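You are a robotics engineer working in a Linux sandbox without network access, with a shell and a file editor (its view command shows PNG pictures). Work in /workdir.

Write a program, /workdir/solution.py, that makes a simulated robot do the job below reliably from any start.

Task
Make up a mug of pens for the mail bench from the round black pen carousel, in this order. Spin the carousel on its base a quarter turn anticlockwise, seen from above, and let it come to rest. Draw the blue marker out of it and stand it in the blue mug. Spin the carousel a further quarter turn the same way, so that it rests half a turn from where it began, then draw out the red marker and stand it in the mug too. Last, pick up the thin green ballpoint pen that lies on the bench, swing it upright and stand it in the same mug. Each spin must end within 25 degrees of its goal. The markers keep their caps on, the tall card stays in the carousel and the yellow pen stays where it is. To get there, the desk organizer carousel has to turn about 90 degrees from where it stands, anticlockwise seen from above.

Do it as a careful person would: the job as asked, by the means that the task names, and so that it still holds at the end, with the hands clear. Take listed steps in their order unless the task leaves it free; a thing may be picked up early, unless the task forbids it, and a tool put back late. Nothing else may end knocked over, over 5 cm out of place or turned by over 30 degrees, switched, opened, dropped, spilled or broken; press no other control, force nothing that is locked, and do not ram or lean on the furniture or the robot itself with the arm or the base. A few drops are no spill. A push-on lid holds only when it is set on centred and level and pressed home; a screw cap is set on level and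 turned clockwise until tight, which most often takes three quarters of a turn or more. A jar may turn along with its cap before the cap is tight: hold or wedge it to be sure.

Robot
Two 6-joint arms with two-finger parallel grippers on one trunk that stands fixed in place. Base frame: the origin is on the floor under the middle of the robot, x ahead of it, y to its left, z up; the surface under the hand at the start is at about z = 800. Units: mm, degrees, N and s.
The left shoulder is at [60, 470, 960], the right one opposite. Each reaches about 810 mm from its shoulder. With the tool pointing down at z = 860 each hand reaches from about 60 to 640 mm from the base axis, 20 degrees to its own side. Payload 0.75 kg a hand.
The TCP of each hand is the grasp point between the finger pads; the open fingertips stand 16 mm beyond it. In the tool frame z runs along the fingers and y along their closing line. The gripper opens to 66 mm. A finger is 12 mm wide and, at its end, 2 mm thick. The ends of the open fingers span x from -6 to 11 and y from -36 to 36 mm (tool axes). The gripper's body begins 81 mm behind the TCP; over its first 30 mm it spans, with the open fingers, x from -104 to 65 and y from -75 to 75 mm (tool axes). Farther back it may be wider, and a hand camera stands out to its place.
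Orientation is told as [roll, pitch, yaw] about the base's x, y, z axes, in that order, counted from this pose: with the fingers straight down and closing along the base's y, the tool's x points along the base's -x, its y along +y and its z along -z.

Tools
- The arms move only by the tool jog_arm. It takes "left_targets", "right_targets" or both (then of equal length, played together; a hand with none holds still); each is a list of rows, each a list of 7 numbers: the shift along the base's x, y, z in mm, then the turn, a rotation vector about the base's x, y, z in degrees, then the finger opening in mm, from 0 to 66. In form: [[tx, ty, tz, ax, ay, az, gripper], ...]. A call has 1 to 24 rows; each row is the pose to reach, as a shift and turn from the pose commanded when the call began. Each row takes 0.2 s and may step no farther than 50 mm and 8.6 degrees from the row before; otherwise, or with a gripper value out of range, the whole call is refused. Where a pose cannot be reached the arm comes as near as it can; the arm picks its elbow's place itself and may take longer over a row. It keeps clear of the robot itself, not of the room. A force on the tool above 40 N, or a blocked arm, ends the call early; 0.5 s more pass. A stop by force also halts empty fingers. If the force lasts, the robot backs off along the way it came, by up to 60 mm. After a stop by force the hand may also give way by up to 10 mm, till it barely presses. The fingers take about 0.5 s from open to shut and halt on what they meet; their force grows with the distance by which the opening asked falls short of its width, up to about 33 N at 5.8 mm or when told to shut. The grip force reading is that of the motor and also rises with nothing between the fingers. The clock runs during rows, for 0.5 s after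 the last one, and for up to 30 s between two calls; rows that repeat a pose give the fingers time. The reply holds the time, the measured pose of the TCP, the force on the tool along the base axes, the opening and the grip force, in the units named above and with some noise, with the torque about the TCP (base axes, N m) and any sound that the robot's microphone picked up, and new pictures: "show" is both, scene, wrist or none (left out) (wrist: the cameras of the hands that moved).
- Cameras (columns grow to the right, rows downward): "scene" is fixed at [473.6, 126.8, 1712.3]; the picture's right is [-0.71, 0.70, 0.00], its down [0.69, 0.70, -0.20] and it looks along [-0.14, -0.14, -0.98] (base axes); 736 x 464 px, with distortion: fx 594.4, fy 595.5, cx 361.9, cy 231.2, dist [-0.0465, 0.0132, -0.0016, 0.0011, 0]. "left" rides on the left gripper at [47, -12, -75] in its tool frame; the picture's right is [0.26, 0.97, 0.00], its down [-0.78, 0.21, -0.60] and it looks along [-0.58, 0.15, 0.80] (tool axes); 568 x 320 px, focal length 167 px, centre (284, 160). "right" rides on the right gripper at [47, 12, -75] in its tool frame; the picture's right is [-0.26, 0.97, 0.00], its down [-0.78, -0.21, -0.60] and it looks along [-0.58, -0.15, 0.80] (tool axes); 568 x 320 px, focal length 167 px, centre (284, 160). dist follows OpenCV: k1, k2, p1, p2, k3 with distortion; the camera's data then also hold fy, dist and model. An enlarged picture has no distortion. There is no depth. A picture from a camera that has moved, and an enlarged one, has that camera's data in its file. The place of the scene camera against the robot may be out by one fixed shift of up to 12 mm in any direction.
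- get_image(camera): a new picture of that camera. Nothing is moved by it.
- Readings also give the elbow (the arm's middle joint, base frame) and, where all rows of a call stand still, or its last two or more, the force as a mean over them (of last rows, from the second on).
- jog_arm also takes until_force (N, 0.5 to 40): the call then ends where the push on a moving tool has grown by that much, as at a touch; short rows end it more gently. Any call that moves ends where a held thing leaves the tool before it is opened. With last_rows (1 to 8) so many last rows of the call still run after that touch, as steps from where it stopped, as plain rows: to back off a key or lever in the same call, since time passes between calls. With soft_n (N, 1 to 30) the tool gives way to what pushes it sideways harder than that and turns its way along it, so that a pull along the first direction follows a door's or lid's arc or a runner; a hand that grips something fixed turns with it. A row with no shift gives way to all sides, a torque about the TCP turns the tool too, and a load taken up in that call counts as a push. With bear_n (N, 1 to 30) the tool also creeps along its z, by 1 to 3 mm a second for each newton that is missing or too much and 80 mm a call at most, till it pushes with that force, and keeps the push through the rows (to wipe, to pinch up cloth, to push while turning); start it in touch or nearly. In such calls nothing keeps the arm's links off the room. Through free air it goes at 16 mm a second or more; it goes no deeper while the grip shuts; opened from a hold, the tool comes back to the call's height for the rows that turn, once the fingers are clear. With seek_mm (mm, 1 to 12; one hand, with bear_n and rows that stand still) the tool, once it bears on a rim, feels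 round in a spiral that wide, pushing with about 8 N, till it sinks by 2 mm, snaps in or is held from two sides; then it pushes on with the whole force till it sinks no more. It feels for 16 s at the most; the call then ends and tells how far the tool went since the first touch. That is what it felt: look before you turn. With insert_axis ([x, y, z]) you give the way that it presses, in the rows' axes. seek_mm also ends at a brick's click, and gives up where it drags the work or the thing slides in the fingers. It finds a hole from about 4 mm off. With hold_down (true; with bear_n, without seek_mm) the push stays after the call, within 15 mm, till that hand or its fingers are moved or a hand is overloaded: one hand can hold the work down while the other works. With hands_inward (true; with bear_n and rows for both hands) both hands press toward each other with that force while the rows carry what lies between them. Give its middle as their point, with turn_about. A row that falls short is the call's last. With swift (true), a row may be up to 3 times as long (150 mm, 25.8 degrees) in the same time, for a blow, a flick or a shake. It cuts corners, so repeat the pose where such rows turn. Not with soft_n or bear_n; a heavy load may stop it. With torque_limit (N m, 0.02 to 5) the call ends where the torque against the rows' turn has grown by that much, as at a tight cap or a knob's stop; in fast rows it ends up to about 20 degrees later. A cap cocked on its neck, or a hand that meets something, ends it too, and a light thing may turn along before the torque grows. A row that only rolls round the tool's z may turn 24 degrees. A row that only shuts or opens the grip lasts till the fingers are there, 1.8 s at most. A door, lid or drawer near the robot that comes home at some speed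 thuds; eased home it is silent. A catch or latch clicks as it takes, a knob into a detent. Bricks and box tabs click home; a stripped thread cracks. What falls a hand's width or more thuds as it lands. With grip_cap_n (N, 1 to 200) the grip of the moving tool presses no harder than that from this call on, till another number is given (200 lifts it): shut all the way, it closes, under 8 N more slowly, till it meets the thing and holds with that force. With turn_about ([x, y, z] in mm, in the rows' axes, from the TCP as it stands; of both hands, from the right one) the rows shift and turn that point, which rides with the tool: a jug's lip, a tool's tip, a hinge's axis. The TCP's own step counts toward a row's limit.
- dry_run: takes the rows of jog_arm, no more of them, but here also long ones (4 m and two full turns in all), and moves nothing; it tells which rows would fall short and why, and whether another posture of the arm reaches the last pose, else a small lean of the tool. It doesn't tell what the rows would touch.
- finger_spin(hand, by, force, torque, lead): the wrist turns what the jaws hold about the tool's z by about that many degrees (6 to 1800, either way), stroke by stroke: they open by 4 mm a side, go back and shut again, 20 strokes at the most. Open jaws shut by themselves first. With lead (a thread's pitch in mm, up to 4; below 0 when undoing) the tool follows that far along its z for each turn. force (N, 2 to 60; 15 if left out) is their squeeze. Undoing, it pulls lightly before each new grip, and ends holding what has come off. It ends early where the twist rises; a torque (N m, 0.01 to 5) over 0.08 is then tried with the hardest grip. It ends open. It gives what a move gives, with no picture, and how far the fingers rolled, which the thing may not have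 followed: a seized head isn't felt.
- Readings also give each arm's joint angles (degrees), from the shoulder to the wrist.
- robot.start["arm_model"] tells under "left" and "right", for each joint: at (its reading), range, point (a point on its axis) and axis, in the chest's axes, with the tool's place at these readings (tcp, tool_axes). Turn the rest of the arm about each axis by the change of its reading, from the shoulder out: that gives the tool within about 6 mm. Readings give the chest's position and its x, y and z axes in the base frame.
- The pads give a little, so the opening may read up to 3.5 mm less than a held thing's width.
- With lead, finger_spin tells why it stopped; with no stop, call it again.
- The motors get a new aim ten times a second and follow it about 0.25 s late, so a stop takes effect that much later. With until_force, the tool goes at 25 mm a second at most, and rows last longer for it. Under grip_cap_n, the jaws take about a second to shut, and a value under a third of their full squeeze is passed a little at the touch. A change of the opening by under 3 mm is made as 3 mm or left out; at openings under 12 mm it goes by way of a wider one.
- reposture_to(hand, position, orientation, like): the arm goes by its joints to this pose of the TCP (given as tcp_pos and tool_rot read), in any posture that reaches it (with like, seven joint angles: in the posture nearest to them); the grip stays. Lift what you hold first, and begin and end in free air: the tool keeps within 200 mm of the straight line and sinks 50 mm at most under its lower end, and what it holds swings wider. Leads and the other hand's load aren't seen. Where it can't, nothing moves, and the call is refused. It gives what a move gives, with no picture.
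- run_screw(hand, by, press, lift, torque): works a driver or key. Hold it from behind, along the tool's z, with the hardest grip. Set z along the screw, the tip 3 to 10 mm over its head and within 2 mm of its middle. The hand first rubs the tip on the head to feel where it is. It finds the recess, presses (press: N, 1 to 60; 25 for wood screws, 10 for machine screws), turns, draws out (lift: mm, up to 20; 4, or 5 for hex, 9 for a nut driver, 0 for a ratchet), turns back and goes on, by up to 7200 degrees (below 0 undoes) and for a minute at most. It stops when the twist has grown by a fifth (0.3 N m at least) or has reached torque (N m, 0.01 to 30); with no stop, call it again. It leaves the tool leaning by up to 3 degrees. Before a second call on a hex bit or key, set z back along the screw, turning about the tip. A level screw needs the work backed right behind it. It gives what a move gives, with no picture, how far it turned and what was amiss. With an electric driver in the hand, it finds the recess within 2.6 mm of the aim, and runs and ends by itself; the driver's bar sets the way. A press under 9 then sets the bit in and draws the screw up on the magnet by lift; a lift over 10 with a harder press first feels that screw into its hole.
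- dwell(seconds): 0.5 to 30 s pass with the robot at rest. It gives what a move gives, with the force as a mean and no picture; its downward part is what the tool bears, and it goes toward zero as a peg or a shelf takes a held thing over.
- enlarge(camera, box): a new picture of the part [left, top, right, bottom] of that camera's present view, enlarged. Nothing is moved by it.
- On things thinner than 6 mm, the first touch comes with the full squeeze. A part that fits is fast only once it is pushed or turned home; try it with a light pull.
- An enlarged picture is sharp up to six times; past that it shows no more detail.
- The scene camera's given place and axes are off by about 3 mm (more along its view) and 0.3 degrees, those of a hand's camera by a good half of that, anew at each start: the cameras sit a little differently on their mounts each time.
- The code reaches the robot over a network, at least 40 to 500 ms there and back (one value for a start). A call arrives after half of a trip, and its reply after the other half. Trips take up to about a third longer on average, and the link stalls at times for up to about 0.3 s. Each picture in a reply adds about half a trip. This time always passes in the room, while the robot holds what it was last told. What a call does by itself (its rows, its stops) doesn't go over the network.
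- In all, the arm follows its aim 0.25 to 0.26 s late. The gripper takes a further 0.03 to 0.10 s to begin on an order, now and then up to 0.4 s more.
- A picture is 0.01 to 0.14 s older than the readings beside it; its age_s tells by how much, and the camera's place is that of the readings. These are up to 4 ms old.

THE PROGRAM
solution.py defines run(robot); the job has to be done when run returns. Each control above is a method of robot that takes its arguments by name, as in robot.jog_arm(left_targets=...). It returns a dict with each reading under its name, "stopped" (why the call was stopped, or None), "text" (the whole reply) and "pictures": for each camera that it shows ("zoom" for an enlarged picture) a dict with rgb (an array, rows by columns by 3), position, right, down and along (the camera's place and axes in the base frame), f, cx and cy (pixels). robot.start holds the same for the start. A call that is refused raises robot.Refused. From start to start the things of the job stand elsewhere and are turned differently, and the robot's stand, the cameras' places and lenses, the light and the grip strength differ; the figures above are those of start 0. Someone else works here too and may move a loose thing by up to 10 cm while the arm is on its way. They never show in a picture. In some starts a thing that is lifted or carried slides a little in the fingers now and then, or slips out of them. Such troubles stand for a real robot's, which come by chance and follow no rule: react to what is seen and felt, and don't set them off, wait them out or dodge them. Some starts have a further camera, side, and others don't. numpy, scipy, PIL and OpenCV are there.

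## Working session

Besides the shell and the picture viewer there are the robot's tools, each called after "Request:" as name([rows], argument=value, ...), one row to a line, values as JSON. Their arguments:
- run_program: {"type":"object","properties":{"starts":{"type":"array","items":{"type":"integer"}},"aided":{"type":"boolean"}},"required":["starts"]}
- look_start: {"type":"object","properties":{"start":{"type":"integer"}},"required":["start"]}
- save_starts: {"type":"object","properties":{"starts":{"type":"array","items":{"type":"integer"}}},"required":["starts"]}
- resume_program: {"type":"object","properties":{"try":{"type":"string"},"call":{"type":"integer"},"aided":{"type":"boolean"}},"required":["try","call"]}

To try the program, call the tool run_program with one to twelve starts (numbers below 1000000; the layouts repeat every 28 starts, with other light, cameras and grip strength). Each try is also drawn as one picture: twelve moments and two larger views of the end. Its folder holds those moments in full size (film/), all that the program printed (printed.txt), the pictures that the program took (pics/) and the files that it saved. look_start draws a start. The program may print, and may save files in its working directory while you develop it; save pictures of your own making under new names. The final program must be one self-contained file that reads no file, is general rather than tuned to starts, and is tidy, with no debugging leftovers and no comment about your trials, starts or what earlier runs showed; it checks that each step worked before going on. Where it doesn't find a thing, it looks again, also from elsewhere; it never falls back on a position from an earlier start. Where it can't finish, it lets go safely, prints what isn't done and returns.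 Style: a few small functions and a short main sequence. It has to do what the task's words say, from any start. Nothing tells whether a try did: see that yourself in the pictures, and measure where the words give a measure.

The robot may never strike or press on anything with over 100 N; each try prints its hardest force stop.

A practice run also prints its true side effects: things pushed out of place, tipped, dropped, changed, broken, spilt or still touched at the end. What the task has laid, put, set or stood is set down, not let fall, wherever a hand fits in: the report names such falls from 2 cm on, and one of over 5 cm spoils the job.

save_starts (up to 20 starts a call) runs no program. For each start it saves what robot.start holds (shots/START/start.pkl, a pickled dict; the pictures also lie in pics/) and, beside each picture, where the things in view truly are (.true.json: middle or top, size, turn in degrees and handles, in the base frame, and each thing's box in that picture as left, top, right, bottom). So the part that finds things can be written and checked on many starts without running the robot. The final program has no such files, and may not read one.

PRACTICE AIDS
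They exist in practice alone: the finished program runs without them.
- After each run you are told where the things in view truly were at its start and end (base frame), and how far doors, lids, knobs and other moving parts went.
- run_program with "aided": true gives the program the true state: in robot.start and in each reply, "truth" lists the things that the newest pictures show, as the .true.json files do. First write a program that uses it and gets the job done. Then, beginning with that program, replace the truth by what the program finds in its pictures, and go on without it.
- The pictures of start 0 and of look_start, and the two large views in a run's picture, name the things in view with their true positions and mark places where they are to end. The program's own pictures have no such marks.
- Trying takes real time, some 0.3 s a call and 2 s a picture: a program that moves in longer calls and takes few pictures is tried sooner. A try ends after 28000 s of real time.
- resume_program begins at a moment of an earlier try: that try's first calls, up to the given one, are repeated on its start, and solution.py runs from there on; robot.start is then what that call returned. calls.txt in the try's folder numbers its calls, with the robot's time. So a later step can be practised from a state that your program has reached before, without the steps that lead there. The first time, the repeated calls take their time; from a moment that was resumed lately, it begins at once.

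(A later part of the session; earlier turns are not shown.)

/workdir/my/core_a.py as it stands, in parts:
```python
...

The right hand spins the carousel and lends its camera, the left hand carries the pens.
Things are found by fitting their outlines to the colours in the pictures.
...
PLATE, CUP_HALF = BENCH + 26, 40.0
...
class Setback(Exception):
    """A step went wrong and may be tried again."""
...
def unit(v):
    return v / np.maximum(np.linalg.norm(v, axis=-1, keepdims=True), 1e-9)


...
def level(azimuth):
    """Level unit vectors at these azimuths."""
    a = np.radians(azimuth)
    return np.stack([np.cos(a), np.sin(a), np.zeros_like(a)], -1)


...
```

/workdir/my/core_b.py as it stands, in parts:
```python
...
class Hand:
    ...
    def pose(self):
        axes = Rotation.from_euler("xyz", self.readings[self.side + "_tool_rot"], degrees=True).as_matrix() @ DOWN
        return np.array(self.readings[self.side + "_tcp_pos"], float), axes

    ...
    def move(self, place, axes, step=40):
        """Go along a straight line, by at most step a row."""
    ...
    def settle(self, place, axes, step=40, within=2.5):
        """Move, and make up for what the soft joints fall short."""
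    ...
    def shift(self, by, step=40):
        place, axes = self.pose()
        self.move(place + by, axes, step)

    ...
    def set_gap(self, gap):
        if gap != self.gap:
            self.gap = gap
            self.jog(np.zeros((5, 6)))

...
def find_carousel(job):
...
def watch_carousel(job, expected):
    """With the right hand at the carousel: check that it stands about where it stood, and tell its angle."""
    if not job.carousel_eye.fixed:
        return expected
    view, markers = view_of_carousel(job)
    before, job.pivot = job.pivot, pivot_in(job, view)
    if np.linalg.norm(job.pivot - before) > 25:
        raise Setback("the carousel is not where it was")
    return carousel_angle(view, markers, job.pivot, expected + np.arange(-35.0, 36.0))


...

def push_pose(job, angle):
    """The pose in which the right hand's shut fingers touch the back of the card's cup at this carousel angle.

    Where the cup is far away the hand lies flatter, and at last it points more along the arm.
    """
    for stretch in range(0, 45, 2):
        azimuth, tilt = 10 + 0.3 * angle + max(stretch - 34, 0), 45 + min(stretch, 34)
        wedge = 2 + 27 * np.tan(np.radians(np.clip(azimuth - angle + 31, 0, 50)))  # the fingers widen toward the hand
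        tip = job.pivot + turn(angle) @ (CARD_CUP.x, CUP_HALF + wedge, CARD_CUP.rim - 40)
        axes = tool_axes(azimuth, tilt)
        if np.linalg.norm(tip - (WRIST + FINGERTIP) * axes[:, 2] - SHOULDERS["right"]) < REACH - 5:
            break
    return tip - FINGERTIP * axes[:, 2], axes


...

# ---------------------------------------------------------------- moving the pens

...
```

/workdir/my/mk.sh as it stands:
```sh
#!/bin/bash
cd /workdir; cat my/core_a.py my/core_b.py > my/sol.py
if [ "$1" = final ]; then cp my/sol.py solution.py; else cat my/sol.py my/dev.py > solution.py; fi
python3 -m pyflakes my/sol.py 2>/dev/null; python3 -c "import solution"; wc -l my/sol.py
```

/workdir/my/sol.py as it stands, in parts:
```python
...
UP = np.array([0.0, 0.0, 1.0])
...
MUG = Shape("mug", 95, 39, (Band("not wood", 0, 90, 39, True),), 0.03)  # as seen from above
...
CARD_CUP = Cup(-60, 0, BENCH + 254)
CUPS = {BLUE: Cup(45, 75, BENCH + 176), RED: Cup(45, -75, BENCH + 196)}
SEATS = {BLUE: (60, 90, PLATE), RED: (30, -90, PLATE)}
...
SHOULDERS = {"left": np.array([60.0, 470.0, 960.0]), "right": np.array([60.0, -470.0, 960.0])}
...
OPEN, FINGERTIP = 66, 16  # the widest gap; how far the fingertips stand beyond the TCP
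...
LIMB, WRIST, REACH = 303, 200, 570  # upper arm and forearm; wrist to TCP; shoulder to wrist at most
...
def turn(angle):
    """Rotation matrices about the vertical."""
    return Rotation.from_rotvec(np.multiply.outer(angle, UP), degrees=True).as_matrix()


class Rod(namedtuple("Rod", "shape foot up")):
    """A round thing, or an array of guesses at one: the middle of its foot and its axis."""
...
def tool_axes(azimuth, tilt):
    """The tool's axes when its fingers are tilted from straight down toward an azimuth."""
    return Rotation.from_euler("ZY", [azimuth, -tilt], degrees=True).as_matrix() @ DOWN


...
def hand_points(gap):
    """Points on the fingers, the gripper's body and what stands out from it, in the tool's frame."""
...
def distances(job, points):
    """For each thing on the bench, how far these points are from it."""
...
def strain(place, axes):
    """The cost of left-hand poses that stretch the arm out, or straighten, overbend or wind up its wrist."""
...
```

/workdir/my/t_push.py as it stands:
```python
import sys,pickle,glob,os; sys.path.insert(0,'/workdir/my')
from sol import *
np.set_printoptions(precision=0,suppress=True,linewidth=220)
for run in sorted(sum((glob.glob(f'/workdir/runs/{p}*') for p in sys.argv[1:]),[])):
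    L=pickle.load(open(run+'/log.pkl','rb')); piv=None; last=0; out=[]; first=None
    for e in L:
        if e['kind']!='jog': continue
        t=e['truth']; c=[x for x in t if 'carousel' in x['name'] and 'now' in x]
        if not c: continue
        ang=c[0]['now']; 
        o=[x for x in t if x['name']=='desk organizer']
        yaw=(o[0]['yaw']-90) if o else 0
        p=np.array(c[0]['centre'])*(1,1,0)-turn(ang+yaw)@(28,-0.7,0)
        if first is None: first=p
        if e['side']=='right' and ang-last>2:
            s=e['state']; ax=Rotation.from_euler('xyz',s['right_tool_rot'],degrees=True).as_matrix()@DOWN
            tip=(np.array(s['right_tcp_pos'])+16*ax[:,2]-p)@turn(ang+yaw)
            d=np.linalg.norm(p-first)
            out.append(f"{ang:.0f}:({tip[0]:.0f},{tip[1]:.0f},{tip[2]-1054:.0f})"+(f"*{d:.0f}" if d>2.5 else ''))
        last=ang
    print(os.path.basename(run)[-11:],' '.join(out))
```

```bash
cd /workdir && export OMP_NUM_THREADS=1; cp my/core_b.py my/core_b_v5.py; cat > my/t_left.py <<'EOF'
import sys; sys.path.insert(0,'/workdir/my')
from sol import *
np.set_printoptions(precision=0,suppress=True,linewidth=220)
class J: pass
def pp(job, side, angle):
    tip = job.pivot + turn(angle) @ (-64, 42, CARD_CUP.rim - 36)
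    azimuth = -62 + 0.38 * angle if side == "left" else 10 + 0.3 * angle
    for tilt in range(45, 80, 2):
        axes = tool_axes(azimuth, tilt)
        r=np.linalg.norm(tip - (WRIST + FINGERTIP) * axes[:, 2] - SHOULDERS[side])
        if r < REACH - 5: break
    return tip - FINGERTIP * axes[:, 2], axes, tilt, r
for piv in ((530,-30),(580,-30),(530,20),(530,-80),(580,20),(580,-80)):
    job=J(); job.pivot=np.array([*piv,0.]); job.mug=Rod(MUG,np.array([0,900,800.]),UP); 
    for side,angles in (('left',(0,20,40,60,70,80,90)),('right',(45,60,70,90,135,180))):
        out=[]
        for a in angles:
            job.angle=a
            job.in_mug={s.name:Rod(s,job.pivot+turn(a)@SEATS[s],UP) for s in CUPS}
            p,ax,t,r=pp(job,side,a)
            pts=p+hand_points(0)@ax.T
            d=[x.min() for x in distances(job,pts)]
            far=(hand_points(0)[:,2]<-20)
            dd=[x[far].min() for x in distances(job,pts)]
            out.append(f"{a}:t{t} r{r:.0f} cup{dd[0]:.0f} oth{min(d[1:5]):.0f} mk{min(d[-2:]):.0f}"+(f" s{strain(p,ax):.0f}" if side=='left' else ''))
        print(piv,side,' | '.join(out))
EOF
python3 my/t_left.py
```

```text
(530, -30) left 0:t45 r510 cup12 oth22 mk109 s0 | 20:t45 r516 cup17 oth19 mk99 s0 | 40:t45 r535 cup23 oth18 mk85 s0 | 60:t45 r562 cup20 oth19 mk65 s0 | 70:t51 r559 cup19 oth19 mk52 s0 | 80:t55 r565 cup18 oth21 mk40 s0 | 90:t63 r562 cup17 oth21 mk26 s0
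(530, -30) right 45:t45 r492 cup0 oth35 mk120 | 60:t45 r476 cup1 oth33 mk120 | 70:t45 r470 cup3 oth31 mk119 | 90:t45 r468 cup8 oth25 mk114 | 135:t45 r506 cup22 oth18 mk88 | 180:t49 r563 cup13 oth18 mk40
(580, -30) left 0:t45 r545 cup12 oth22 mk109 s0 | 20:t45 r548 cup17 oth19 mk99 s0 | 40:t45 r564 cup23 oth18 mk85 s0 | 60:t53 r563 cup24 oth24 mk61 s0 | 70:t59 r562 cup23 oth27 mk48 s0 | 80:t65 r564 cup22 oth25 mk35 s0 | 90:t75 r563 cup22 oth12 mk24 s0
(580, -30) right 45:t45 r519 cup0 oth35 mk120 | 60:t45 r506 cup1 oth33 mk120 | 70:t45 r501 cup3 oth31 mk119 | 90:t45 r502 cup8 oth25 mk114 | 135:t45 r546 cup22 oth18 mk88 | 180:t67 r561 cup20 oth23 mk27
(530, 20) left 0:t45 r480 cup12 oth22 mk109 s0 | 20:t45 r483 cup17 oth19 mk99 s0 | 40:t45 r499 cup23 oth18 mk85 s0 | 60:t45 r525 cup20 oth19 mk65 s0 | 70:t45 r539 cup17 oth20 mk56 s0 | 80:t45 r555 cup14 oth18 mk49 s0 | 90:t47 r565 cup11 oth16 mk41 s0
(530, 20) right 45:t45 r530 cup0 oth35 mk120 | 60:t45 r513 cup1 oth33 mk120 | 70:t45 r505 cup3 oth31 mk119 | 90:t45 r500 cup8 oth25 mk114 | 135:t45 r533 cup22 oth18 mk88 | 180:t57 r565 cup16 oth21 mk32
(530, -80) left 0:t45 r544 cup12 oth22 mk109 s0 | 20:t45 r552 cup17 oth19 mk99 s0 | 40:t49 r560 cup25 oth23 mk83 s0 | 60:t59 r560 cup26 oth30 mk59 s0 | 70:t65 r563 cup26 oth28 mk46 s0 | 80:t75 r563 cup26 oth21 mk34 s0 | 90:t79 r577 cup23 oth7 mk25 s50
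(530, -80) right 45:t45 r456 cup0 oth35 mk120 | 60:t45 r443 cup1 oth33 mk120 | 70:t45 r438 cup3 oth31 mk119 | 90:t45 r439 cup8 oth25 mk114 | 135:t45 r484 cup22 oth18 mk88 | 180:t45 r554 cup12 oth16 mk44
(580, 20) left 0:t45 r516 cup12 oth22 mk109 s0 | 20:t45 r516 cup17 oth19 mk99 s0 | 40:t45 r530 cup23 oth18 mk85 s0 | 60:t45 r553 cup20 oth19 mk65 s0 | 70:t47 r561 cup18 oth19 mk55 s0 | 80:t51 r563 cup16 oth18 mk43 s0 | 90:t57 r562 cup15 oth20 mk30 s0
(580, 20) right 45:t45 r555 cup0 oth35 mk120 | 60:t45 r540 cup1 oth33 mk120 | 70:t45 r534 cup3 oth31 mk119 | 90:t45 r532 cup8 oth25 mk114 | 135:t47 r563 cup23 oth20 mk88 | 180:t79 r563 cup25 oth10 mk27
(580, -80) left 0:t49 r563 cup13 oth32 mk109 s0 | 20:t51 r562 cup20 oth31 mk99 s0 | 40:t57 r562 cup29 oth33 mk82 s0 | 60:t69 r561 cup31 oth31 mk57 s0 | 70:t77 r564 cup30 oth30 mk45 s0 | 80:t79 r580 cup27 oth18 mk34 s108 | 90:t79 r600 cup23 oth7 mk25 s877
(580, -80) right 45:t45 r486 cup0 oth35 mk120 | 60:t45 r475 cup1 oth33 mk120 | 70:t45 r472 cup3 oth31 mk119 | 90:t45 r475 cup8 oth25 mk114 | 135:t45 r525 cup22 oth18 mk88 | 180:t59 r561 cup17 oth21 mk30
```

View /workdir/start0/pics/000_scene.png

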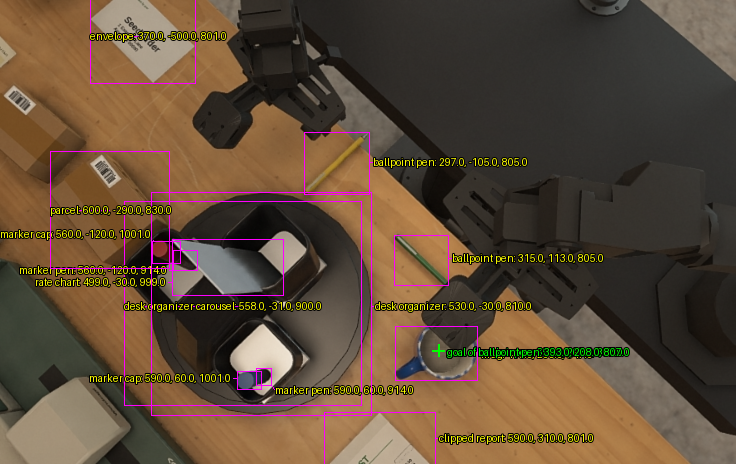

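```bash
cd /workdir && export OMP_NUM_THREADS=1; python3 - <<'EOF'
s=open('my/core_b.py').read()
a=s.index('def push_pose(job, angle):'); b=s.index('# ---------------------------------------------------------------- moving the pens')
new='''def push_pose(job, hand, angle):
    """The pose in which a hand's shut fingertips touch the back of the card's cup at this carousel angle.

    Where the cup is far away the hand lies flatter.
    """
    tip = job.pivot + turn(angle) @ (CARD_CUP.x - 4, CUP_HALF + 2, CARD_CUP.rim - 36)
    azimuth = 0.38 * angle - 62 if hand is job.left else 0.3 * angle + 10
    for tilt in range(45, 80, 2):
        axes = tool_axes(azimuth, tilt)
        if np.linalg.norm(tip - (WRIST + FINGERTIP) * axes[:, 2] - SHOULDERS[hand.side]) < REACH - 5:
            break
    return tip - FINGERTIP * axes[:, 2], axes


def push_round(job, hand, goal):
    """Push the carousel slowly round to the goal, seeing on the way how much is left, and draw the hand out."""
    hand.set_gap(0)
    place, axes = push_pose(job, hand, job.angle)
    place += 45 * level(job.angle + 65)
    hand.settle(place - 70 * unit(axes[:, 2] * (1, 1, 0)), axes, within=8)
    angle, pushed = watch_carousel(job, job.angle), job.angle
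    try:
        hand.settle(place, axes, step=15, within=8)
        hand.move(*push_pose(job, hand, pushed), step=5)
        for _ in range(5):
            angle = watch_carousel(job, angle)
            to_go = goal - angle
            if to_go < 6:
                break
            ahead = to_go - 20 if to_go > 30 else to_go
            for share in np.linspace(0, 1, int(ahead / 15) + 2)[1:]:
                hand.move(*push_pose(job, hand, pushed + share * ahead), step=5)
            angle, pushed = angle + ahead, pushed + ahead
    finally:
        hand.shift(-90 * unit(hand.pose()[1][:, 2] * (1, 1, 0)) + 20 * UP, step=15)


def spin(job, turned):
    """True if the carousel rests this far round from where it began; else a try at getting it there.

    The back of the card's cup faces the left hand at first, and the right hand later on.
    """
    find_carousel(job)
    goal = job.first_angle + turned
    if job.angle > goal + 22:
        raise Setback("the carousel has turned too far")
    if job.angle > goal - 11:
        return True
    if job.angle < 45:
        push_round(job, job.left, min(goal, 73))
    else:
        push_round(job, job.right, goal)
    return False


'''
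s=s[:a]+new+s[b:]
s=s.replace('"""With the right hand at the carousel: check','"""With a hand at the carousel: check')
open('my/core_b.py','w').write(s)
s=open('my/core_a.py').read()
s=s.replace("The right hand spins the carousel and lends its camera, the left hand carries the pens.","The hands push the carousel round; the left one carries the pens while the right one lends its camera.")
open('my/core_a.py','w').write(s)
s=open('my/t_push.py').read()
s=s.replace("if e['side']=='right' and ang-last>2:","if ang-last>2:").replace("s['right_tool_rot']","s[e['side']+'_tool_rot']").replace("s['right_tcp_pos']","s[e['side']+'_tcp_pos']").replace('f"{ang:.0f}:(','f"{e[\'side\'][0]}{ang:.0f}:(')
open('my/t_push.py','w').write(s)
EOF
my/mk.sh; echo "STEPS = STEPS[:1]" >> solution.py
```

```text
934 my/sol.py
```

Request:
run_program(starts=[47,27,11,202,707,43,5150,777001], aided=true)

```text
start 47: the program ran to its end; ended at 68 s after 39 calls; force stops 0; side effects: marker pen was dragged, not carried; marker pen was dragged, not carried; picture: runs/020_start47/film.png
truly, at the start (base frame, mm): desk organizer carousel middle [608.0, -31.0, 900.0], turned to 0.0 degrees (shut 0.0, open 360.0); marker pen middle [640.0, 60.0, 914.0], turned -180.0 degrees; mug top [441.0, 273.0, 807.0], turned -98.0 degrees; marker pen middle [610.0, -120.0, 914.0], turned -180.0 degrees; ballpoint pen middle [311.0, 54.0, 805.0], turned -82.0 degrees; mug middle [438.0, 255.0, 847.0], turned -98.0 degrees; ballpoint pen middle [347.0, -105.0, 805.0], turned -180.0 degrees; rate chart middle [549.0, -30.0, 999.0], turned 90.0 degrees; marker cap middle [640.0, 60.0, 1001.0], turned -180.0 degrees; marker cap middle [610.0, -120.0, 1001.0], turned -180.0 degrees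; desk organizer middle [580.0, -30.0, 810.0], turned 90.0 degrees; clipped report middle [640.0, 310.0, 801.0], turned -180.0 degrees; mail bench middle drawer middle [491.0, 0.0, 675.0], slid to 0.0 (shut 0.0, open 357.0); parcel middle [650.0, -290.0, 830.0], turned -94.0 degrees; envelope middle [420.0, -500.0, 801.0], turned 90.0 degrees
truly, at the end (base frame, mm): desk organizer carousel middle [582.0, -2.0, 900.0], turned to 88.5 degrees (shut 0.0, open 360.0); marker pen middle [492.0, 32.0, 914.0], turned -91.0 degrees; mug top [441.0, 273.0, 807.0], turned -98.0 degrees; marker pen middle [671.0, -2.0, 914.0], turned -91.0 degrees; ballpoint pen middle [311.0, 54.0, 805.0], turned -82.0 degrees; envelope middle [420.0, -500.0, 801.0], turned 90.0 degrees; envelope middle [420.0, 600.0, 801.0], turned 90.0 degrees; mug middle [438.0, 255.0, 847.0], turned -98.0 degrees; ballpoint pen middle [347.0, -105.0, 805.0], turned -180.0 degrees
truly, parts that move: desk organizer carousel turns from 0 (shut) to 360 (open) degrees: 0 at the start, 0 to 88.5 on the way, 88.5 at the end; mail bench middle drawer slides from 0 (shut) to 357 (open) mm: 0 at the start, 0 to 0 on the way, 0 at the end; postage meter start key slides from 0 (shut) to 3 (open) mm: -0 at the start, -0 to -0 on the way, -0 at the end
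580.4 -35.3 800. ] up% [  0.   0. 100.] | foot err [ 0.4 -5.3  0. ] top err [ 0.4 -5.3  0. ]
  [32] <genexpr>     scene carousel    s=0.34 foot [580.5 -35.3 800. ] up% [  0.   0. 100.] | foot err [ 0.5 -5.3  0. ] top err [ 0.5 -5.3  0. ]
  [32] angle 78 true [78.1]
  [34] <genexpr>     scene carousel    s=0.39 foot [580.  -34.8 800. ] up% [  0.   0. 100.] | foot err [ 0.  -4.8  0. ] top err [ 0.  -4.8  0. ]
  [34] <genexpr>     scene carousel    s=0.39 foot [580.  -34.8 800. ] up% [  0.   0. 100.] | foot err [ 0.  -4.8  0. ] top err [ 0.  -4.8  0. ]
  [34] angle 89 true [88.5]
  [38] <genexpr>     scene carousel    s=0.39 foot [579.8 -35.2 800. ] up% [  0.   0. 100.] 
  [38] <genexpr>     scene carousel    s=0.39 foot [579.8 -35.1 800. ] up% [  0.   0. 100.] 
  [39] angle 89 true [88.5]
Done: the carousel is half a turn round, and both markers and the green pen stand in the mug.

start 27: the program ran to its end; ended at 52 s after 37 calls; force stops 0; side effects: marker pen was dragged, not carried; marker pen was dragged, not carried; picture: runs/020_start27/film.png
truly, at the start (base frame, mm): desk organizer carousel middle [558.0, 19.0, 900.0], turned to 0.0 degrees (shut 0.0, open 360.0); marker pen middle [590.0, 110.0, 914.0], turned -180.0 degrees; marker pen middle [560.0, -70.0, 914.0], turned -180.0 degrees; ballpoint pen middle [287.0, 181.0, 805.0], turned 75.0 degrees; rate chart middle [499.0, 20.0, 999.0], turned 90.0 degrees; ballpoint pen middle [297.0, -55.0, 805.0], turned -180.0 degrees; marker cap middle [560.0, -70.0, 1001.0], turned -180.0 degrees; marker cap middle [590.0, 110.0, 1001.0], turned -180.0 degrees; mug middle [435.0, 369.0, 847.0], turned 103.0 degrees; desk organizer middle [530.0, 20.0, 810.0], turned 90.0 degrees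; parcel middle [600.0, -240.0, 830.0], turned -94.0 degrees; mail bench middle drawer middle [441.0, 50.0, 675.0], slid to 0.0 (shut 0.0, open 357.0)
truly, at the end (base frame, mm): desk organizer carousel middle [533.0, 48.0, 900.0], turned to 85.4 degrees (shut 0.0, open 360.0); marker pen middle [445.0, 87.0, 914.0], turned -95.0 degrees; marker pen middle [622.0, 43.0, 914.0], turned -95.0 degrees; ballpoint pen middle [287.0, 181.0, 805.0], turned 75.0 degrees; envelope middle [370.0, -450.0, 801.0], turned 90.0 degrees; mug middle [435.0, 369.0, 847.0], turned 103.0 degrees; envelope middle [370.0, 650.0, 801.0], turned 90.0 degrees; weighing dish middle [390.0, -650.0, 821.0], turned 90.0 degrees; parcel middle [610.0, -420.0, 835.0], turned -84.0 degrees
truly, parts that move: desk organizer carousel turns from 0 (shut) to 360 (open) degrees: 0 at the start, 0 to 85.4 on the way, 85.4 at the end; mail bench middle drawer slides from 0 (shut) to 357 (open) mm: 0 at the start, 0 to 0 on the way, 0 at the end
527.3  19.1 800. ] up% [  0.   0. 100.] | foot err [-2.7 -0.9  0. ] top err [-2.7 -0.9  0. ]
  [29] <genexpr>     scene carousel    s=0.61 foot [527.3  19.1 800. ] up% [  0.   0. 100.] | foot err [-2.7 -0.9  0. ] top err [-2.7 -0.9  0. ]
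  [29] angle 71 true [69.0]
  [32] <genexpr>     scene carousel    s=0.58 foot [527.3  19.1 800. ] up% [  0.   0. 100.] | foot err [-2.7 -0.9  0. ] top err [-2.7 -0.9  0. ]
  [32] <genexpr>     scene carousel    s=0.58 foot [527.3  19.1 800. ] up% [  0.   0. 100.] | foot err [-2.7 -0.9  0. ] top err [-2.7 -0.9  0. ]
  [32] angle 84 true [85.4]
  [36] <genexpr>     scene carousel    s=0.60 foot [527.2  19.2 800. ] up% [  0.   0. 100.] 
  [36] <genexpr>     scene carousel    s=0.60 foot [527.2  19.2 800. ] up% [  0.   0. 100.] 
  [37] angle 85 true [85.4]
Done: the carousel is half a turn round, and both markers and the green pen stand in the mug.

start 11: the program ran to its end; ended at 42 s after 27 calls; force stops 0; side effects: marker pen was dragged, not carried; marker pen was dragged, not carried; picture: runs/020_start11/film.png
truly, at the start (base frame, mm): desk organizer carousel middle [608.0, -31.0, 900.0], turned to 0.0 degrees (shut 0.0, open 360.0); marker pen middle [640.0, 60.0, 914.0], turned -180.0 degrees; mug top [410.0, 223.0, 807.0], turned 112.0 degrees; marker pen middle [610.0, -120.0, 914.0], turned -180.0 degrees; ballpoint pen middle [342.0, 49.0, 805.0], turned 85.0 degrees; mug middle [403.0, 240.0, 847.0], turned 112.0 degrees; weighing dish middle [440.0, -700.0, 821.0], turned 90.0 degrees; rate chart middle [549.0, -30.0, 999.0], turned 90.0 degrees; open mailing carton middle [440.0, -880.0, 835.0], turned -90.0 degrees; ballpoint pen middle [347.0, -105.0, 805.0], turned -180.0 degrees; marker cap middle [640.0, 60.0, 1001.0], turned -180.0 degrees; envelope middle [420.0, -500.0, 801.0], turned 90.0 degrees; desk organizer middle [580.0, -30.0, 810.0], turned 90.0 degrees; marker cap middle [610.0, -120.0, 1001.0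], turned -180.0 degrees; mail bench middle drawer middle [491.0, 0.0, 675.0], slid to 0.0 (shut 0.0, open 357.0); clipped report middle [640.0, 310.0, 801.0], turned -180.0 degrees
truly, at the end (base frame, mm): desk organizer carousel middle [584.0, -2.0, 900.0], turned to 83.7 degrees (shut 0.0, open 360.0); marker pen middle [497.0, 40.0, 914.0], turned -96.0 degrees; mug top [410.0, 223.0, 807.0], turned 112.0 degrees; marker pen middle [673.0, -10.0, 914.0], turned -96.0 degrees; ballpoint pen middle [342.0, 49.0, 805.0], turned 85.0 degrees; envelope middle [420.0, -500.0, 801.0], turned 90.0 degrees; envelope middle [420.0, 600.0, 801.0], turned 90.0 degrees; mug middle [403.0, 240.0, 847.0], turned 112.0 degrees; ballpoint pen middle [347.0, -105.0, 805.0], turned -180.0 degrees
truly, parts that move: desk organizer carousel turns from 0 (shut) to 360 (open) degrees: 0 at the start, 0 to 83.9 on the way, 83.7 at the end; mail bench middle drawer slides from 0 (shut) to 357 (open) mm: 0 at the start, 0 to 0 on the way, 0 at the end; mail bench right drawer slides from 0 (shut) to 357 (open) mm: 0 at the start, 0 to 0 on the way, 0 at the end; postage meter start key slides from 0 (shut) to 3 (open) mm: -0 at the start, -0 to -0 on the way, -0 at the end
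577.  -25.7 800. ] up% [  0.   0. 100.] | foot err [-3.   4.3  0. ] top err [-3.   4.3  0. ]
  [18] <genexpr>     scene carousel    s=0.61 foot [577.  -25.6 800. ] up% [  0.   0. 100.] | foot err [-3.   4.4  0. ] top err [-3.   4.4  0. ]
  [18] angle 48 true [49.5]
  [21] <genexpr>     scene carousel    s=0.49 foot [576.8 -26.1 800. ] up% [  0.   0. 100.] | foot err [-3.2  3.9  0. ] top err [-3.2  3.9  0. ]
  [21] <genexpr>     scene carousel    s=0.49 foot [576.8 -26.1 800. ] up% [  0.   0. 100.] | foot err [-3.2  3.9  0. ] top err [-3.2  3.9  0. ]
  [21] angle 83 true [83.9]
  [26] <genexpr>     scene carousel    s=0.49 foot [576.8 -26.1 800. ] up% [  0.   0. 100.] 
  [26] <genexpr>     scene carousel    s=0.49 foot [576.8 -26.1 800. ] up% [  0.   0. 100.] 
  [27] angle 82 true [83.7]
Done: the carousel is half a turn round, and both markers and the green pen stand in the mug.

start 202: the program ran to its end; ended at 61 s after 42 calls; force stops 0; side effects: marker pen was dragged, not carried; marker pen was dragged, not carried; picture: runs/020_start202/film.png
truly, at the start (base frame, mm): desk organizer carousel middle [558.0, 19.0, 900.0], turned to 0.0 degrees (shut 0.0, open 360.0); marker pen middle [590.0, 110.0, 914.0], turned -180.0 degrees; mug top [438.0, 286.0, 807.0], turned -78.0 degrees; marker pen middle [560.0, -70.0, 914.0], turned -180.0 degrees; ballpoint pen middle [292.0, 258.0, 805.0], turned 98.0 degrees; mug middle [442.0, 269.0, 847.0], turned -78.0 degrees; weighing dish middle [390.0, -650.0, 821.0], turned 90.0 degrees; open mailing carton middle [390.0, -830.0, 835.0], turned -90.0 degrees; rate chart middle [499.0, 20.0, 999.0], turned 90.0 degrees; marker cap middle [590.0, 110.0, 1001.0], turned -180.0 degrees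; envelope middle [370.0, -450.0, 801.0], turned 90.0 degrees; seed packet middle [600.0, -700.0, 801.0], turned -94.0 degrees; seed packet middle [600.0, -610.0, 801.0], turned -90.0 degrees; seed packet middle [600.0, -790.0, 801.0], turned -86.0 degrees; clipped report middle [590.0, 360.0, 801.0], turned -180.0 degrees; desk organizer middle [530.0, 20.0, 810.0], turned 90.0 degrees
truly, at the end (base frame, mm): desk organizer carousel middle [531.0, 48.0, 900.0], turned to 90.5 degrees (shut 0.0, open 360.0); marker pen middle [440.0, 79.0, 914.0], turned -89.0 degrees; mug top [438.0, 286.0, 807.0], turned -78.0 degrees; marker pen middle [620.0, 51.0, 914.0], turned -89.0 degrees; ballpoint pen middle [292.0, 258.0, 805.0], turned 98.0 degrees; envelope middle [370.0, -450.0, 801.0], turned 90.0 degrees; envelope middle [370.0, 650.0, 801.0], turned 90.0 degrees; mug middle [442.0, 269.0, 847.0], turned -78.0 degrees; weighing dish middle [390.0, -650.0, 821.0], turned 90.0 degrees; parcel middle [610.0, -420.0, 835.0], turned -84.0 degrees
truly, parts that move: desk organizer carousel turns from 0 (shut) to 360 (open) degrees: 0 at the start, 0 to 90.5 on the way, 90.5 at the end; postal scale tare key slides from 0 (shut) to 3 (open) mm: -0 at the start, -0 to -0 on the way, -0 at the end
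524.1  19.1 800. ] up% [  0.   0. 100.] | foot err [-5.9 -0.9  0. ] top err [-5.9 -0.9  0. ]
  [35] <genexpr>     scene carousel    s=0.59 foot [524.2  19.1 800. ] up% [  0.   0. 100.] | foot err [-5.8 -0.9  0. ] top err [-5.8 -0.9  0. ]
  [35] angle 78 true [78.8]
  [37] <genexpr>     scene carousel    s=0.52 foot [523.9  18.9 800. ] up% [  0.   0. 100.] | foot err [-6.1 -1.1  0. ] top err [-6.1 -1.1  0. ]
  [37] <genexpr>     scene carousel    s=0.52 foot [523.9  18.9 800. ] up% [  0.   0. 100.] | foot err [-6.1 -1.1  0. ] top err [-6.1 -1.1  0. ]
  [37] angle 90 true [90.5]
  [41] <genexpr>     scene carousel    s=0.53 foot [523.9  18.9 800. ] up% [  0.   0. 100.] 
  [41] <genexpr>     scene carousel    s=0.53 foot [523.9  18.9 800. ] up% [  0.   0. 100.] 
  [42] angle 90 true [90.5]
Done: the carousel is half a turn round, and both markers and the green pen stand in the mug.

start 707: the program ran to its end; ended at 79 s after 43 calls; force stops 0; side effects: marker pen was dragged, not carried; marker pen was dragged, not carried; picture: runs/020_start707/film.png
truly, at the start (base frame, mm): desk organizer carousel middle [558.0, 19.0, 900.0], turned to 0.0 degrees (shut 0.0, open 360.0); marker pen middle [590.0, 110.0, 914.0], turned 180.0 degrees; mug top [418.0, 343.0, 807.0], turned -173.0 degrees; marker pen middle [560.0, -70.0, 914.0], turned 180.0 degrees; ballpoint pen middle [301.0, 222.0, 805.0], turned 78.0 degrees; rate chart middle [499.0, 20.0, 999.0], turned 90.0 degrees; ballpoint pen middle [297.0, -55.0, 805.0], turned -180.0 degrees; mug middle [400.0, 341.0, 847.0], turned -173.0 degrees; marker cap middle [560.0, -70.0, 1001.0], turned 180.0 degrees; marker cap middle [590.0, 110.0, 1001.0], turned 180.0 degrees; desk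 organizer middle [530.0, 20.0, 810.0], turned 90.0 degrees; clipped report middle [590.0, 360.0, 801.0], turned -180.0 degrees; parcel middle [600.0, -240.0, 830.0], turned -94.0 degrees; mail bench middle drawer middle [441.0, 50.0, 675.0], slid to 0.0 (shut 0.0, open 357.0); envelope middle [370.0, -450.0, 801.0], turned 90.0 degrees
truly, at the end (base frame, mm): desk organizer carousel middle [530.0, 48.0, 900.0], turned to 91.7 degrees (shut 0.0, open 360.0); marker pen middle [438.0, 77.0, 914.0], turned -88.0 degrees; mug top [418.0, 343.0, 807.0], turned -173.0 degrees; marker pen middle [619.0, 53.0, 914.0], turned -88.0 degrees; ballpoint pen middle [301.0, 222.0, 805.0], turned 78.0 degrees; envelope middle [370.0, -450.0, 801.0], turned 90.0 degrees; mug middle [400.0, 341.0, 847.0], turned -173.0 degrees; envelope middle [370.0, 650.0, 801.0], turned 90.0 degrees; weighing dish middle [390.0, -650.0, 821.0], turned 90.0 degrees
truly, parts that move: desk organizer carousel turns from 0 (shut) to 360 (open) degrees: 0 at the start, 0 to 91.7 on the way, 91.7 at the end; mail bench middle drawer slides from 0 (shut) to 357 (open) mm: 0 at the start, 0 to 0 on the way, 0 at the end
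524.9  19.9 800. ] up% [  0.   0. 100.] | foot err [-5.1 -0.1  0. ] top err [-5.1 -0.1  0. ]
  [36] <genexpr>     scene carousel    s=0.51 foot [524.9  19.9 800. ] up% [  0.   0. 100.] | foot err [-5.1 -0.1  0. ] top err [-5.1 -0.1  0. ]
  [36] angle 75 true [74.9]
  [38] <genexpr>     scene carousel    s=0.52 foot [525.5  20.1 800. ] up% [  0.   0. 100.] | foot err [-4.5  0.1  0. ] top err [-4.5  0.1  0. ]
  [38] <genexpr>     scene carousel    s=0.52 foot [525.5  20.1 800. ] up% [  0.   0. 100.] | foot err [-4.5  0.1  0. ] top err [-4.5  0.1  0. ]
  [38] angle 91 true [91.7]
  [42] <genexpr>     scene carousel    s=0.53 foot [525.3  20.3 800. ] up% [  0.   0. 100.] 
  [42] <genexpr>     scene carousel    s=0.53 foot [525.3  20.3 800. ] up% [  0.   0. 100.] 
  [43] angle 92 true [91.7]
Done: the carousel is half a turn round, and both markers and the green pen stand in the mug.

start 43: the program ran to its end; ended at 62 s after 42 calls; force stops 0; side effects: marker pen was dragged, not carried; marker pen was dragged, not carried; picture: runs/020_start43/film.png
truly, at the start (base frame, mm): desk organizer carousel middle [558.0, -81.0, 900.0], turned to 0.0 degrees (shut 0.0, open 360.0); marker pen middle [590.0, 10.0, 914.0], turned 180.0 degrees; mug top [450.0, 130.0, 807.0], turned 90.0 degrees; marker pen middle [560.0, -170.0, 914.0], turned 180.0 degrees; ballpoint pen middle [331.0, 165.0, 805.0], turned 131.0 degrees; rate chart middle [499.0, -80.0, 999.0], turned 90.0 degrees; ballpoint pen middle [297.0, -155.0, 805.0], turned -180.0 degrees; mug middle [450.0, 148.0, 847.0], turned 90.0 degrees; marker cap middle [560.0, -170.0, 1001.0], turned 180.0 degrees; marker cap middle [590.0, 10.0, 1001.0], turned 180.0 degrees; desk organizer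 middle [530.0, -80.0, 810.0], turned 90.0 degrees
truly, at the end (base frame, mm): desk organizer carousel middle [532.0, -52.0, 900.0], turned to 88.5 degrees (shut 0.0, open 360.0); marker pen middle [442.0, -18.0, 914.0], turned -91.0 degrees; mug top [450.0, 130.0, 807.0], turned 90.0 degrees; marker pen middle [621.0, -52.0, 914.0], turned -91.0 degrees; ballpoint pen middle [331.0, 165.0, 805.0], turned 131.0 degrees; envelope middle [370.0, 550.0, 801.0], turned 90.0 degrees; envelope middle [370.0, -550.0, 801.0], turned 90.0 degrees; ballpoint pen middle [297.0, -155.0, 805.0], turned -180.0 degrees; rate chart middle [529.0, -111.0, 999.0], turned 179.0 degrees; marker cap middle [442.0, -18.0, 1001.0], turned -91.0 degrees; parcel middle [600.0, -340.0, 830.0], turned -94.0 degrees
truly, parts that move: desk organizer carousel turns from 0 (shut) to 360 (open) degrees: 0 at the start, 0 to 88.5 on the way, 88.5 at the end; mail bench middle drawer slides from 0 (shut) to 357 (open) mm: 0 at the start, 0 to 0 on the way, 0 at the end
  0.   0. 100.] | foot err [-12.4  -5.2   0. ] top err [-12.4  -5.2   0. ]
  [35] <genexpr>     scene carousel    s=0.52 foot [517.6 -85.2 800. ] up% [  0.   0. 100.] | foot err [-12.4  -5.2   0. ] top err [-12.4  -5.2   0. ]
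  [35] angle 81 true [80.6]
  [37] <genexpr>     scene carousel    s=0.53 foot [517.9 -85.6 800. ] up% [  0.   0. 100.] | foot err [-12.1  -5.6   0. ] top err [-12.1  -5.6   0. ]
  [37] <genexpr>     scene carousel    s=0.53 foot [517.9 -85.6 800. ] up% [  0.   0. 100.] | foot err [-12.1  -5.6   0. ] top err [-12.1  -5.6   0. ]
  [37] angle 89 true [88.5]
  [41] <genexpr>     scene carousel    s=0.59 foot [517.6 -85.6 800. ] up% [  0.   0. 100.] 
  [41] <genexpr>     scene carousel    s=0.59 foot [517.6 -85.6 800. ] up% [  0.   0. 100.] 
  [42] angle 89 true [88.5]
Done: the carousel is half a turn round, and both markers and the green pen stand in the mug.

start 5150: the program ran to its end; ended at 66 s after 39 calls; force stops 0; side effects: marker pen was dragged, not carried; marker pen was dragged, not carried; picture: runs/020_start5150/film.png
truly, at the start (base frame, mm): desk organizer carousel middle [558.0, 19.0, 900.0], turned to 0.0 degrees (shut 0.0, open 360.0); marker pen middle [590.0, 110.0, 914.0], turned 180.0 degrees; ballpoint pen middle [334.0, 192.0, 805.0], turned -97.0 degrees; rate chart middle [499.0, 20.0, 999.0], turned 90.0 degrees; ballpoint pen middle [297.0, -55.0, 805.0], turned -180.0 degrees; marker cap middle [560.0, -70.0, 1001.0], turned 180.0 degrees; desk organizer middle [530.0, 20.0, 810.0], turned 90.0 degrees; marker cap middle [590.0, 110.0, 1001.0], turned 180.0 degrees; mug middle [426.0, 344.0, 847.0], turned -57.0 degrees; parcel middle [600.0, -240.0, 830.0], turned -94.0 degrees; mail bench middle drawer middle [441.0, 50.0, 675.0], slid to 0.0 (shut 0.0, open 357.0); envelope middle [370.0, -450.0, 801.0], turned 90.0 degrees; clipped report middle [590.0, 360.0, 801.0], turned -180.0 degrees
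truly, at the end (base frame, mm): desk organizer carousel middle [533.0, 48.0, 900.0], turned to 85.2 degrees (shut 0.0, open 360.0); marker pen middle [445.0, 87.0, 914.0], turned -95.0 degrees; ballpoint pen middle [334.0, 192.0, 805.0], turned -97.0 degrees; envelope middle [370.0, -450.0, 801.0], turned 90.0 degrees; mug middle [426.0, 344.0, 847.0], turned -57.0 degrees; envelope middle [370.0, 650.0, 801.0], turned 90.0 degrees; weighing dish middle [390.0, -650.0, 821.0], turned 90.0 degrees; parcel middle [610.0, -420.0, 835.0], turned -84.0 degrees; marker cap middle [445.0, 87.0, 1001.0], turned -95.0 degrees
truly, parts that move: desk organizer carousel turns from 0 (shut) to 360 (open) degrees: 0 at the start, 0 to 85.2 on the way, 85.2 at the end; mail bench middle drawer slides from 0 (shut) to 357 (open) mm: 0 at the start, 0 to 0 on the way, 0 at the end; postage meter zero key slides from 0 (shut) to 3 (open) mm: -0 at the start, -0 to -0 on the way, -0 at the end
526.4  16.2 800. ] up% [  0.   0. 100.] | foot err [-3.6 -3.8  0. ] top err [-3.6 -3.8  0. ]
  [32] <genexpr>     scene carousel    s=0.66 foot [526.4  16.2 800. ] up% [  0.   0. 100.] | foot err [-3.6 -3.8  0. ] top err [-3.6 -3.8  0. ]
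  [32] angle 76 true [73.9]
  [34] <genexpr>     scene carousel    s=0.66 foot [526.4  17.1 800. ] up% [  0.   0. 100.] | foot err [-3.6 -2.9  0. ] top err [-3.6 -2.9  0. ]
  [34] <genexpr>     scene carousel    s=0.66 foot [526.4  17.1 800. ] up% [  0.   0. 100.] | foot err [-3.6 -2.9  0. ] top err [-3.6 -2.9  0. ]
  [34] angle 85 true [85.2]
  [38] <genexpr>     scene carousel    s=0.67 foot [526.4  16.7 800. ] up% [  0.   0. 100.] 
  [38] <genexpr>     scene carousel    s=0.67 foot [526.4  16.7 800. ] up% [  0.   0. 100.] 
  [39] angle 85 true [85.2]
Done: the carousel is half a turn round, and both markers and the green pen stand in the mug.

start 777001: the program ran to its end; ended at 58 s after 41 calls; force stops 0; side effects: marker pen was dragged, not carried; marker pen was dragged, not carried; picture: runs/020_start777001/film.png
truly, at the start (base frame, mm): desk organizer carousel middle [608.0, -31.0, 900.0], turned to 0.0 degrees (shut 0.0, open 360.0); marker pen middle [640.0, 60.0, 914.0], turned 180.0 degrees; mug top [484.0, 239.0, 807.0], turned -108.0 degrees; marker pen middle [610.0, -120.0, 914.0], turned 180.0 degrees; ballpoint pen middle [334.0, 5.0, 805.0], turned -78.0 degrees; mug middle [479.0, 222.0, 847.0], turned -108.0 degrees; ballpoint pen middle [347.0, -105.0, 805.0], turned -180.0 degrees; rate chart middle [549.0, -30.0, 999.0], turned 90.0 degrees; marker cap middle [610.0, -120.0, 1001.0], turned 180.0 degrees; marker cap middle [640.0, 60.0, 1001.0], turned 180.0 degrees; desk organizer middle [580.0, -30.0, 810.0], turned 90.0 degrees; mail bench middle drawer middle [491.0, 0.0, 675.0], slid to 0.0 (shut 0.0, open 357.0); clipped report middle [640.0, 310.0, 801.0], turned -180.0 degrees; parcel middle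 [650.0, -290.0, 830.0], turned -94.0 degrees; envelope middle [420.0, -500.0, 801.0], turned 90.0 degrees
truly, at the end (base frame, mm): desk organizer carousel middle [583.0, -2.0, 900.0], turned to 85.7 degrees (shut 0.0, open 360.0); marker pen middle [495.0, 37.0, 914.0], turned -94.0 degrees; mug top [484.0, 239.0, 807.0], turned -108.0 degrees; marker pen middle [672.0, -7.0, 914.0], turned -94.0 degrees; ballpoint pen middle [334.0, 5.0, 805.0], turned -78.0 degrees; envelope middle [420.0, -500.0, 801.0], turned 90.0 degrees; envelope middle [420.0, 600.0, 801.0], turned 90.0 degrees; ballpoint pen middle [347.0, -105.0, 805.0], turned -180.0 degrees; mug middle [479.0, 222.0, 847.0], turned -108.0 degrees
truly, parts that move: desk organizer carousel turns from 0 (shut) to 360 (open) degrees: 0 at the start, 0 to 85.7 on the way, 85.7 at the end; mail bench middle drawer slides from 0 (shut) to 357 (open) mm: 0 at the start, 0 to 0 on the way, 0 at the end
57 foot [571.1 -34.  800. ] up% [  0.   0. 100.] | foot err [-8.9 -4.   0. ] top err [-8.9 -4.   0. ]
  [33] <genexpr>     scene carousel    s=0.57 foot [571.1 -34.  800. ] up% [  0.   0. 100.] | foot err [-8.9 -4.   0. ] top err [-8.9 -4.   0. ]
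  [33] angle 70 true [70.5]
  [36] <genexpr>     scene carousel    s=0.76 foot [571.1 -34.1 800. ] up% [  0.   0. 100.] | foot err [-8.9 -4.1  0. ] top err [-8.9 -4.1  0. ]
  [36] <genexpr>     scene carousel    s=0.76 foot [571. -34. 800.] up% [  0.   0. 100.] | foot err [-9. -4.  0.] top err [-9. -4.  0.]
  [36] angle 87 true [85.7]
  [40] <genexpr>     scene carousel    s=0.79 foot [571.  -34.1 800. ] up% [  0.   0. 100.] 
  [40] <genexpr>     scene carousel    s=0.79 foot [571.  -34.1 800. ] up% [  0.   0. 100.] 
  [41] angle 87 true [85.7]
Done: the carousel is half a turn round, and both markers and the green pen stand in the mug.
```

```bash
cd /workdir && export OMP_NUM_THREADS=1; python3 my/t_push.py 020 | cut -c1-260; for r in runs/020*; do echo $r; grep -h "angle\|Setback\|jog" $r/printed.txt | sed 's/ *\[[0-9]*\] //; s/angle //; s/ true //' | tr '\n' ' '; echo; done
```

```text
020_start11 l10:(-68,41,-33) l19:(-73,41,-39) l36:(-68,41,-35) l50:(-67,43,-36) l65:(-62,46,-37) l84:(-57,51,-29)
20_start202 l11:(-71,40,-36) l22:(-73,40,-37) l37:(-72,41,-35) l51:(-71,43,-37) l64:(-68,47,-36) l77:(-67,49,-36) r79:(-71,36,-50) r90:(-72,38,-42)
020_start27 l6:(-62,48,-35) l18:(-62,48,-35) l26:(-67,48,-36) l36:(-66,46,-37) l48:(-67,44,-36) l59:(-67,42,-36) l69:(-69,40,-36) r85:(-48,58,-42)
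020_start43 l4:(-73,42,-37) l14:(-78,41,-36) l24:(-77,42,-37) l34:(-79,42,-35) l44:(-81,42,-38) l58:(-78,44,-37) l73:(-76,47,-36) r81:(-78,41,-36) r88:(-80,43,-38)
020_start47 l8:(-58,45,-36) l23:(-62,45,-37) l37:(-62,45,-35) l47:(-65,45,-38) l59:(-67,43,-30) l69:(-67,42,-42) r78:(-61,49,-38) r88:(-64,48,-42)
0_start5150 l15:(-66,40,-36) l27:(-69,42,-36) l41:(-69,43,-37) l54:(-67,44,-37) l60:(-70,45,-35) l68:(-69,45,-37) r74:(-63,50,-55) r85:(-65,47,-39)
20_start707 l3:(-66,48,-37) l16:(-64,47,-36) l25:(-68,47,-36) l40:(-66,47,-37) l52:(-66,46,-35) l62:(-65,47,-36) l70:(-65,47,-36) r75:(-73,31,-37) r91:(-74,36,-37)
start777001 l5:(-68,46,-36) l17:(-68,46,-36) l26:(-75,45,-37) l36:(-74,45,-35) l47:(-73,44,-38) l59:(-74,43,-35) l70:(-74,43,-32) r77:(-69,46,-40) r86:(-72,46,-41)
runs/020_start11
0[0.0] 0[0.0] 0[0.0] 48[49.5] 83[83.9] 82[83.7] 
runs/020_start202
-1[0.0] -1[0.0] -1[0.0] 50[50.8] 75[76.6] 76[76.6] 76[76.6] 76[76.6] 78[78.8] 90[90.5] 90[90.5] 
runs/020_start27
-1[0.0] 0[0.0] 5[5.5] 47[47.8] 71[69.0] 71[69.0] 71[69.0] 84[85.4] 85[85.4] 
runs/020_start43
1[0.0] 1[0.0] 6[4.1] 44[43.6] 73[72.8] 72[72.8] 72[72.8] 72[72.8] 81[80.6] 89[88.5] 89[88.5] 
runs/020_start47
1[0.0] 1[0.0] 11[8.0] 47[47.0] 68[69.0] 69[69.1] 69[69.1] 78[78.1] 89[88.5] 89[88.5] 
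runs/020_start5150
0[0.0] 1[0.0] 1[1.2] 58[54.2] 69[67.8] 69[67.8] 65[67.8] 76[73.9] 85[85.2] 85[85.2] 
runs/020_start707
-1[0.0] -1[0.0] 2[3.3] 54[51.5] 71[70.5] 71[70.5] 71[70.5] 71[70.5] 75[74.9] 91[91.7] 92[91.7] 
runs/020_start777001
0[0.0] 0[0.0] 5[5.2] 46[46.6] 70[70.5] 70[70.5] 70[70.5] 70[70.5] 87[85.7] 87[85.7] 
```

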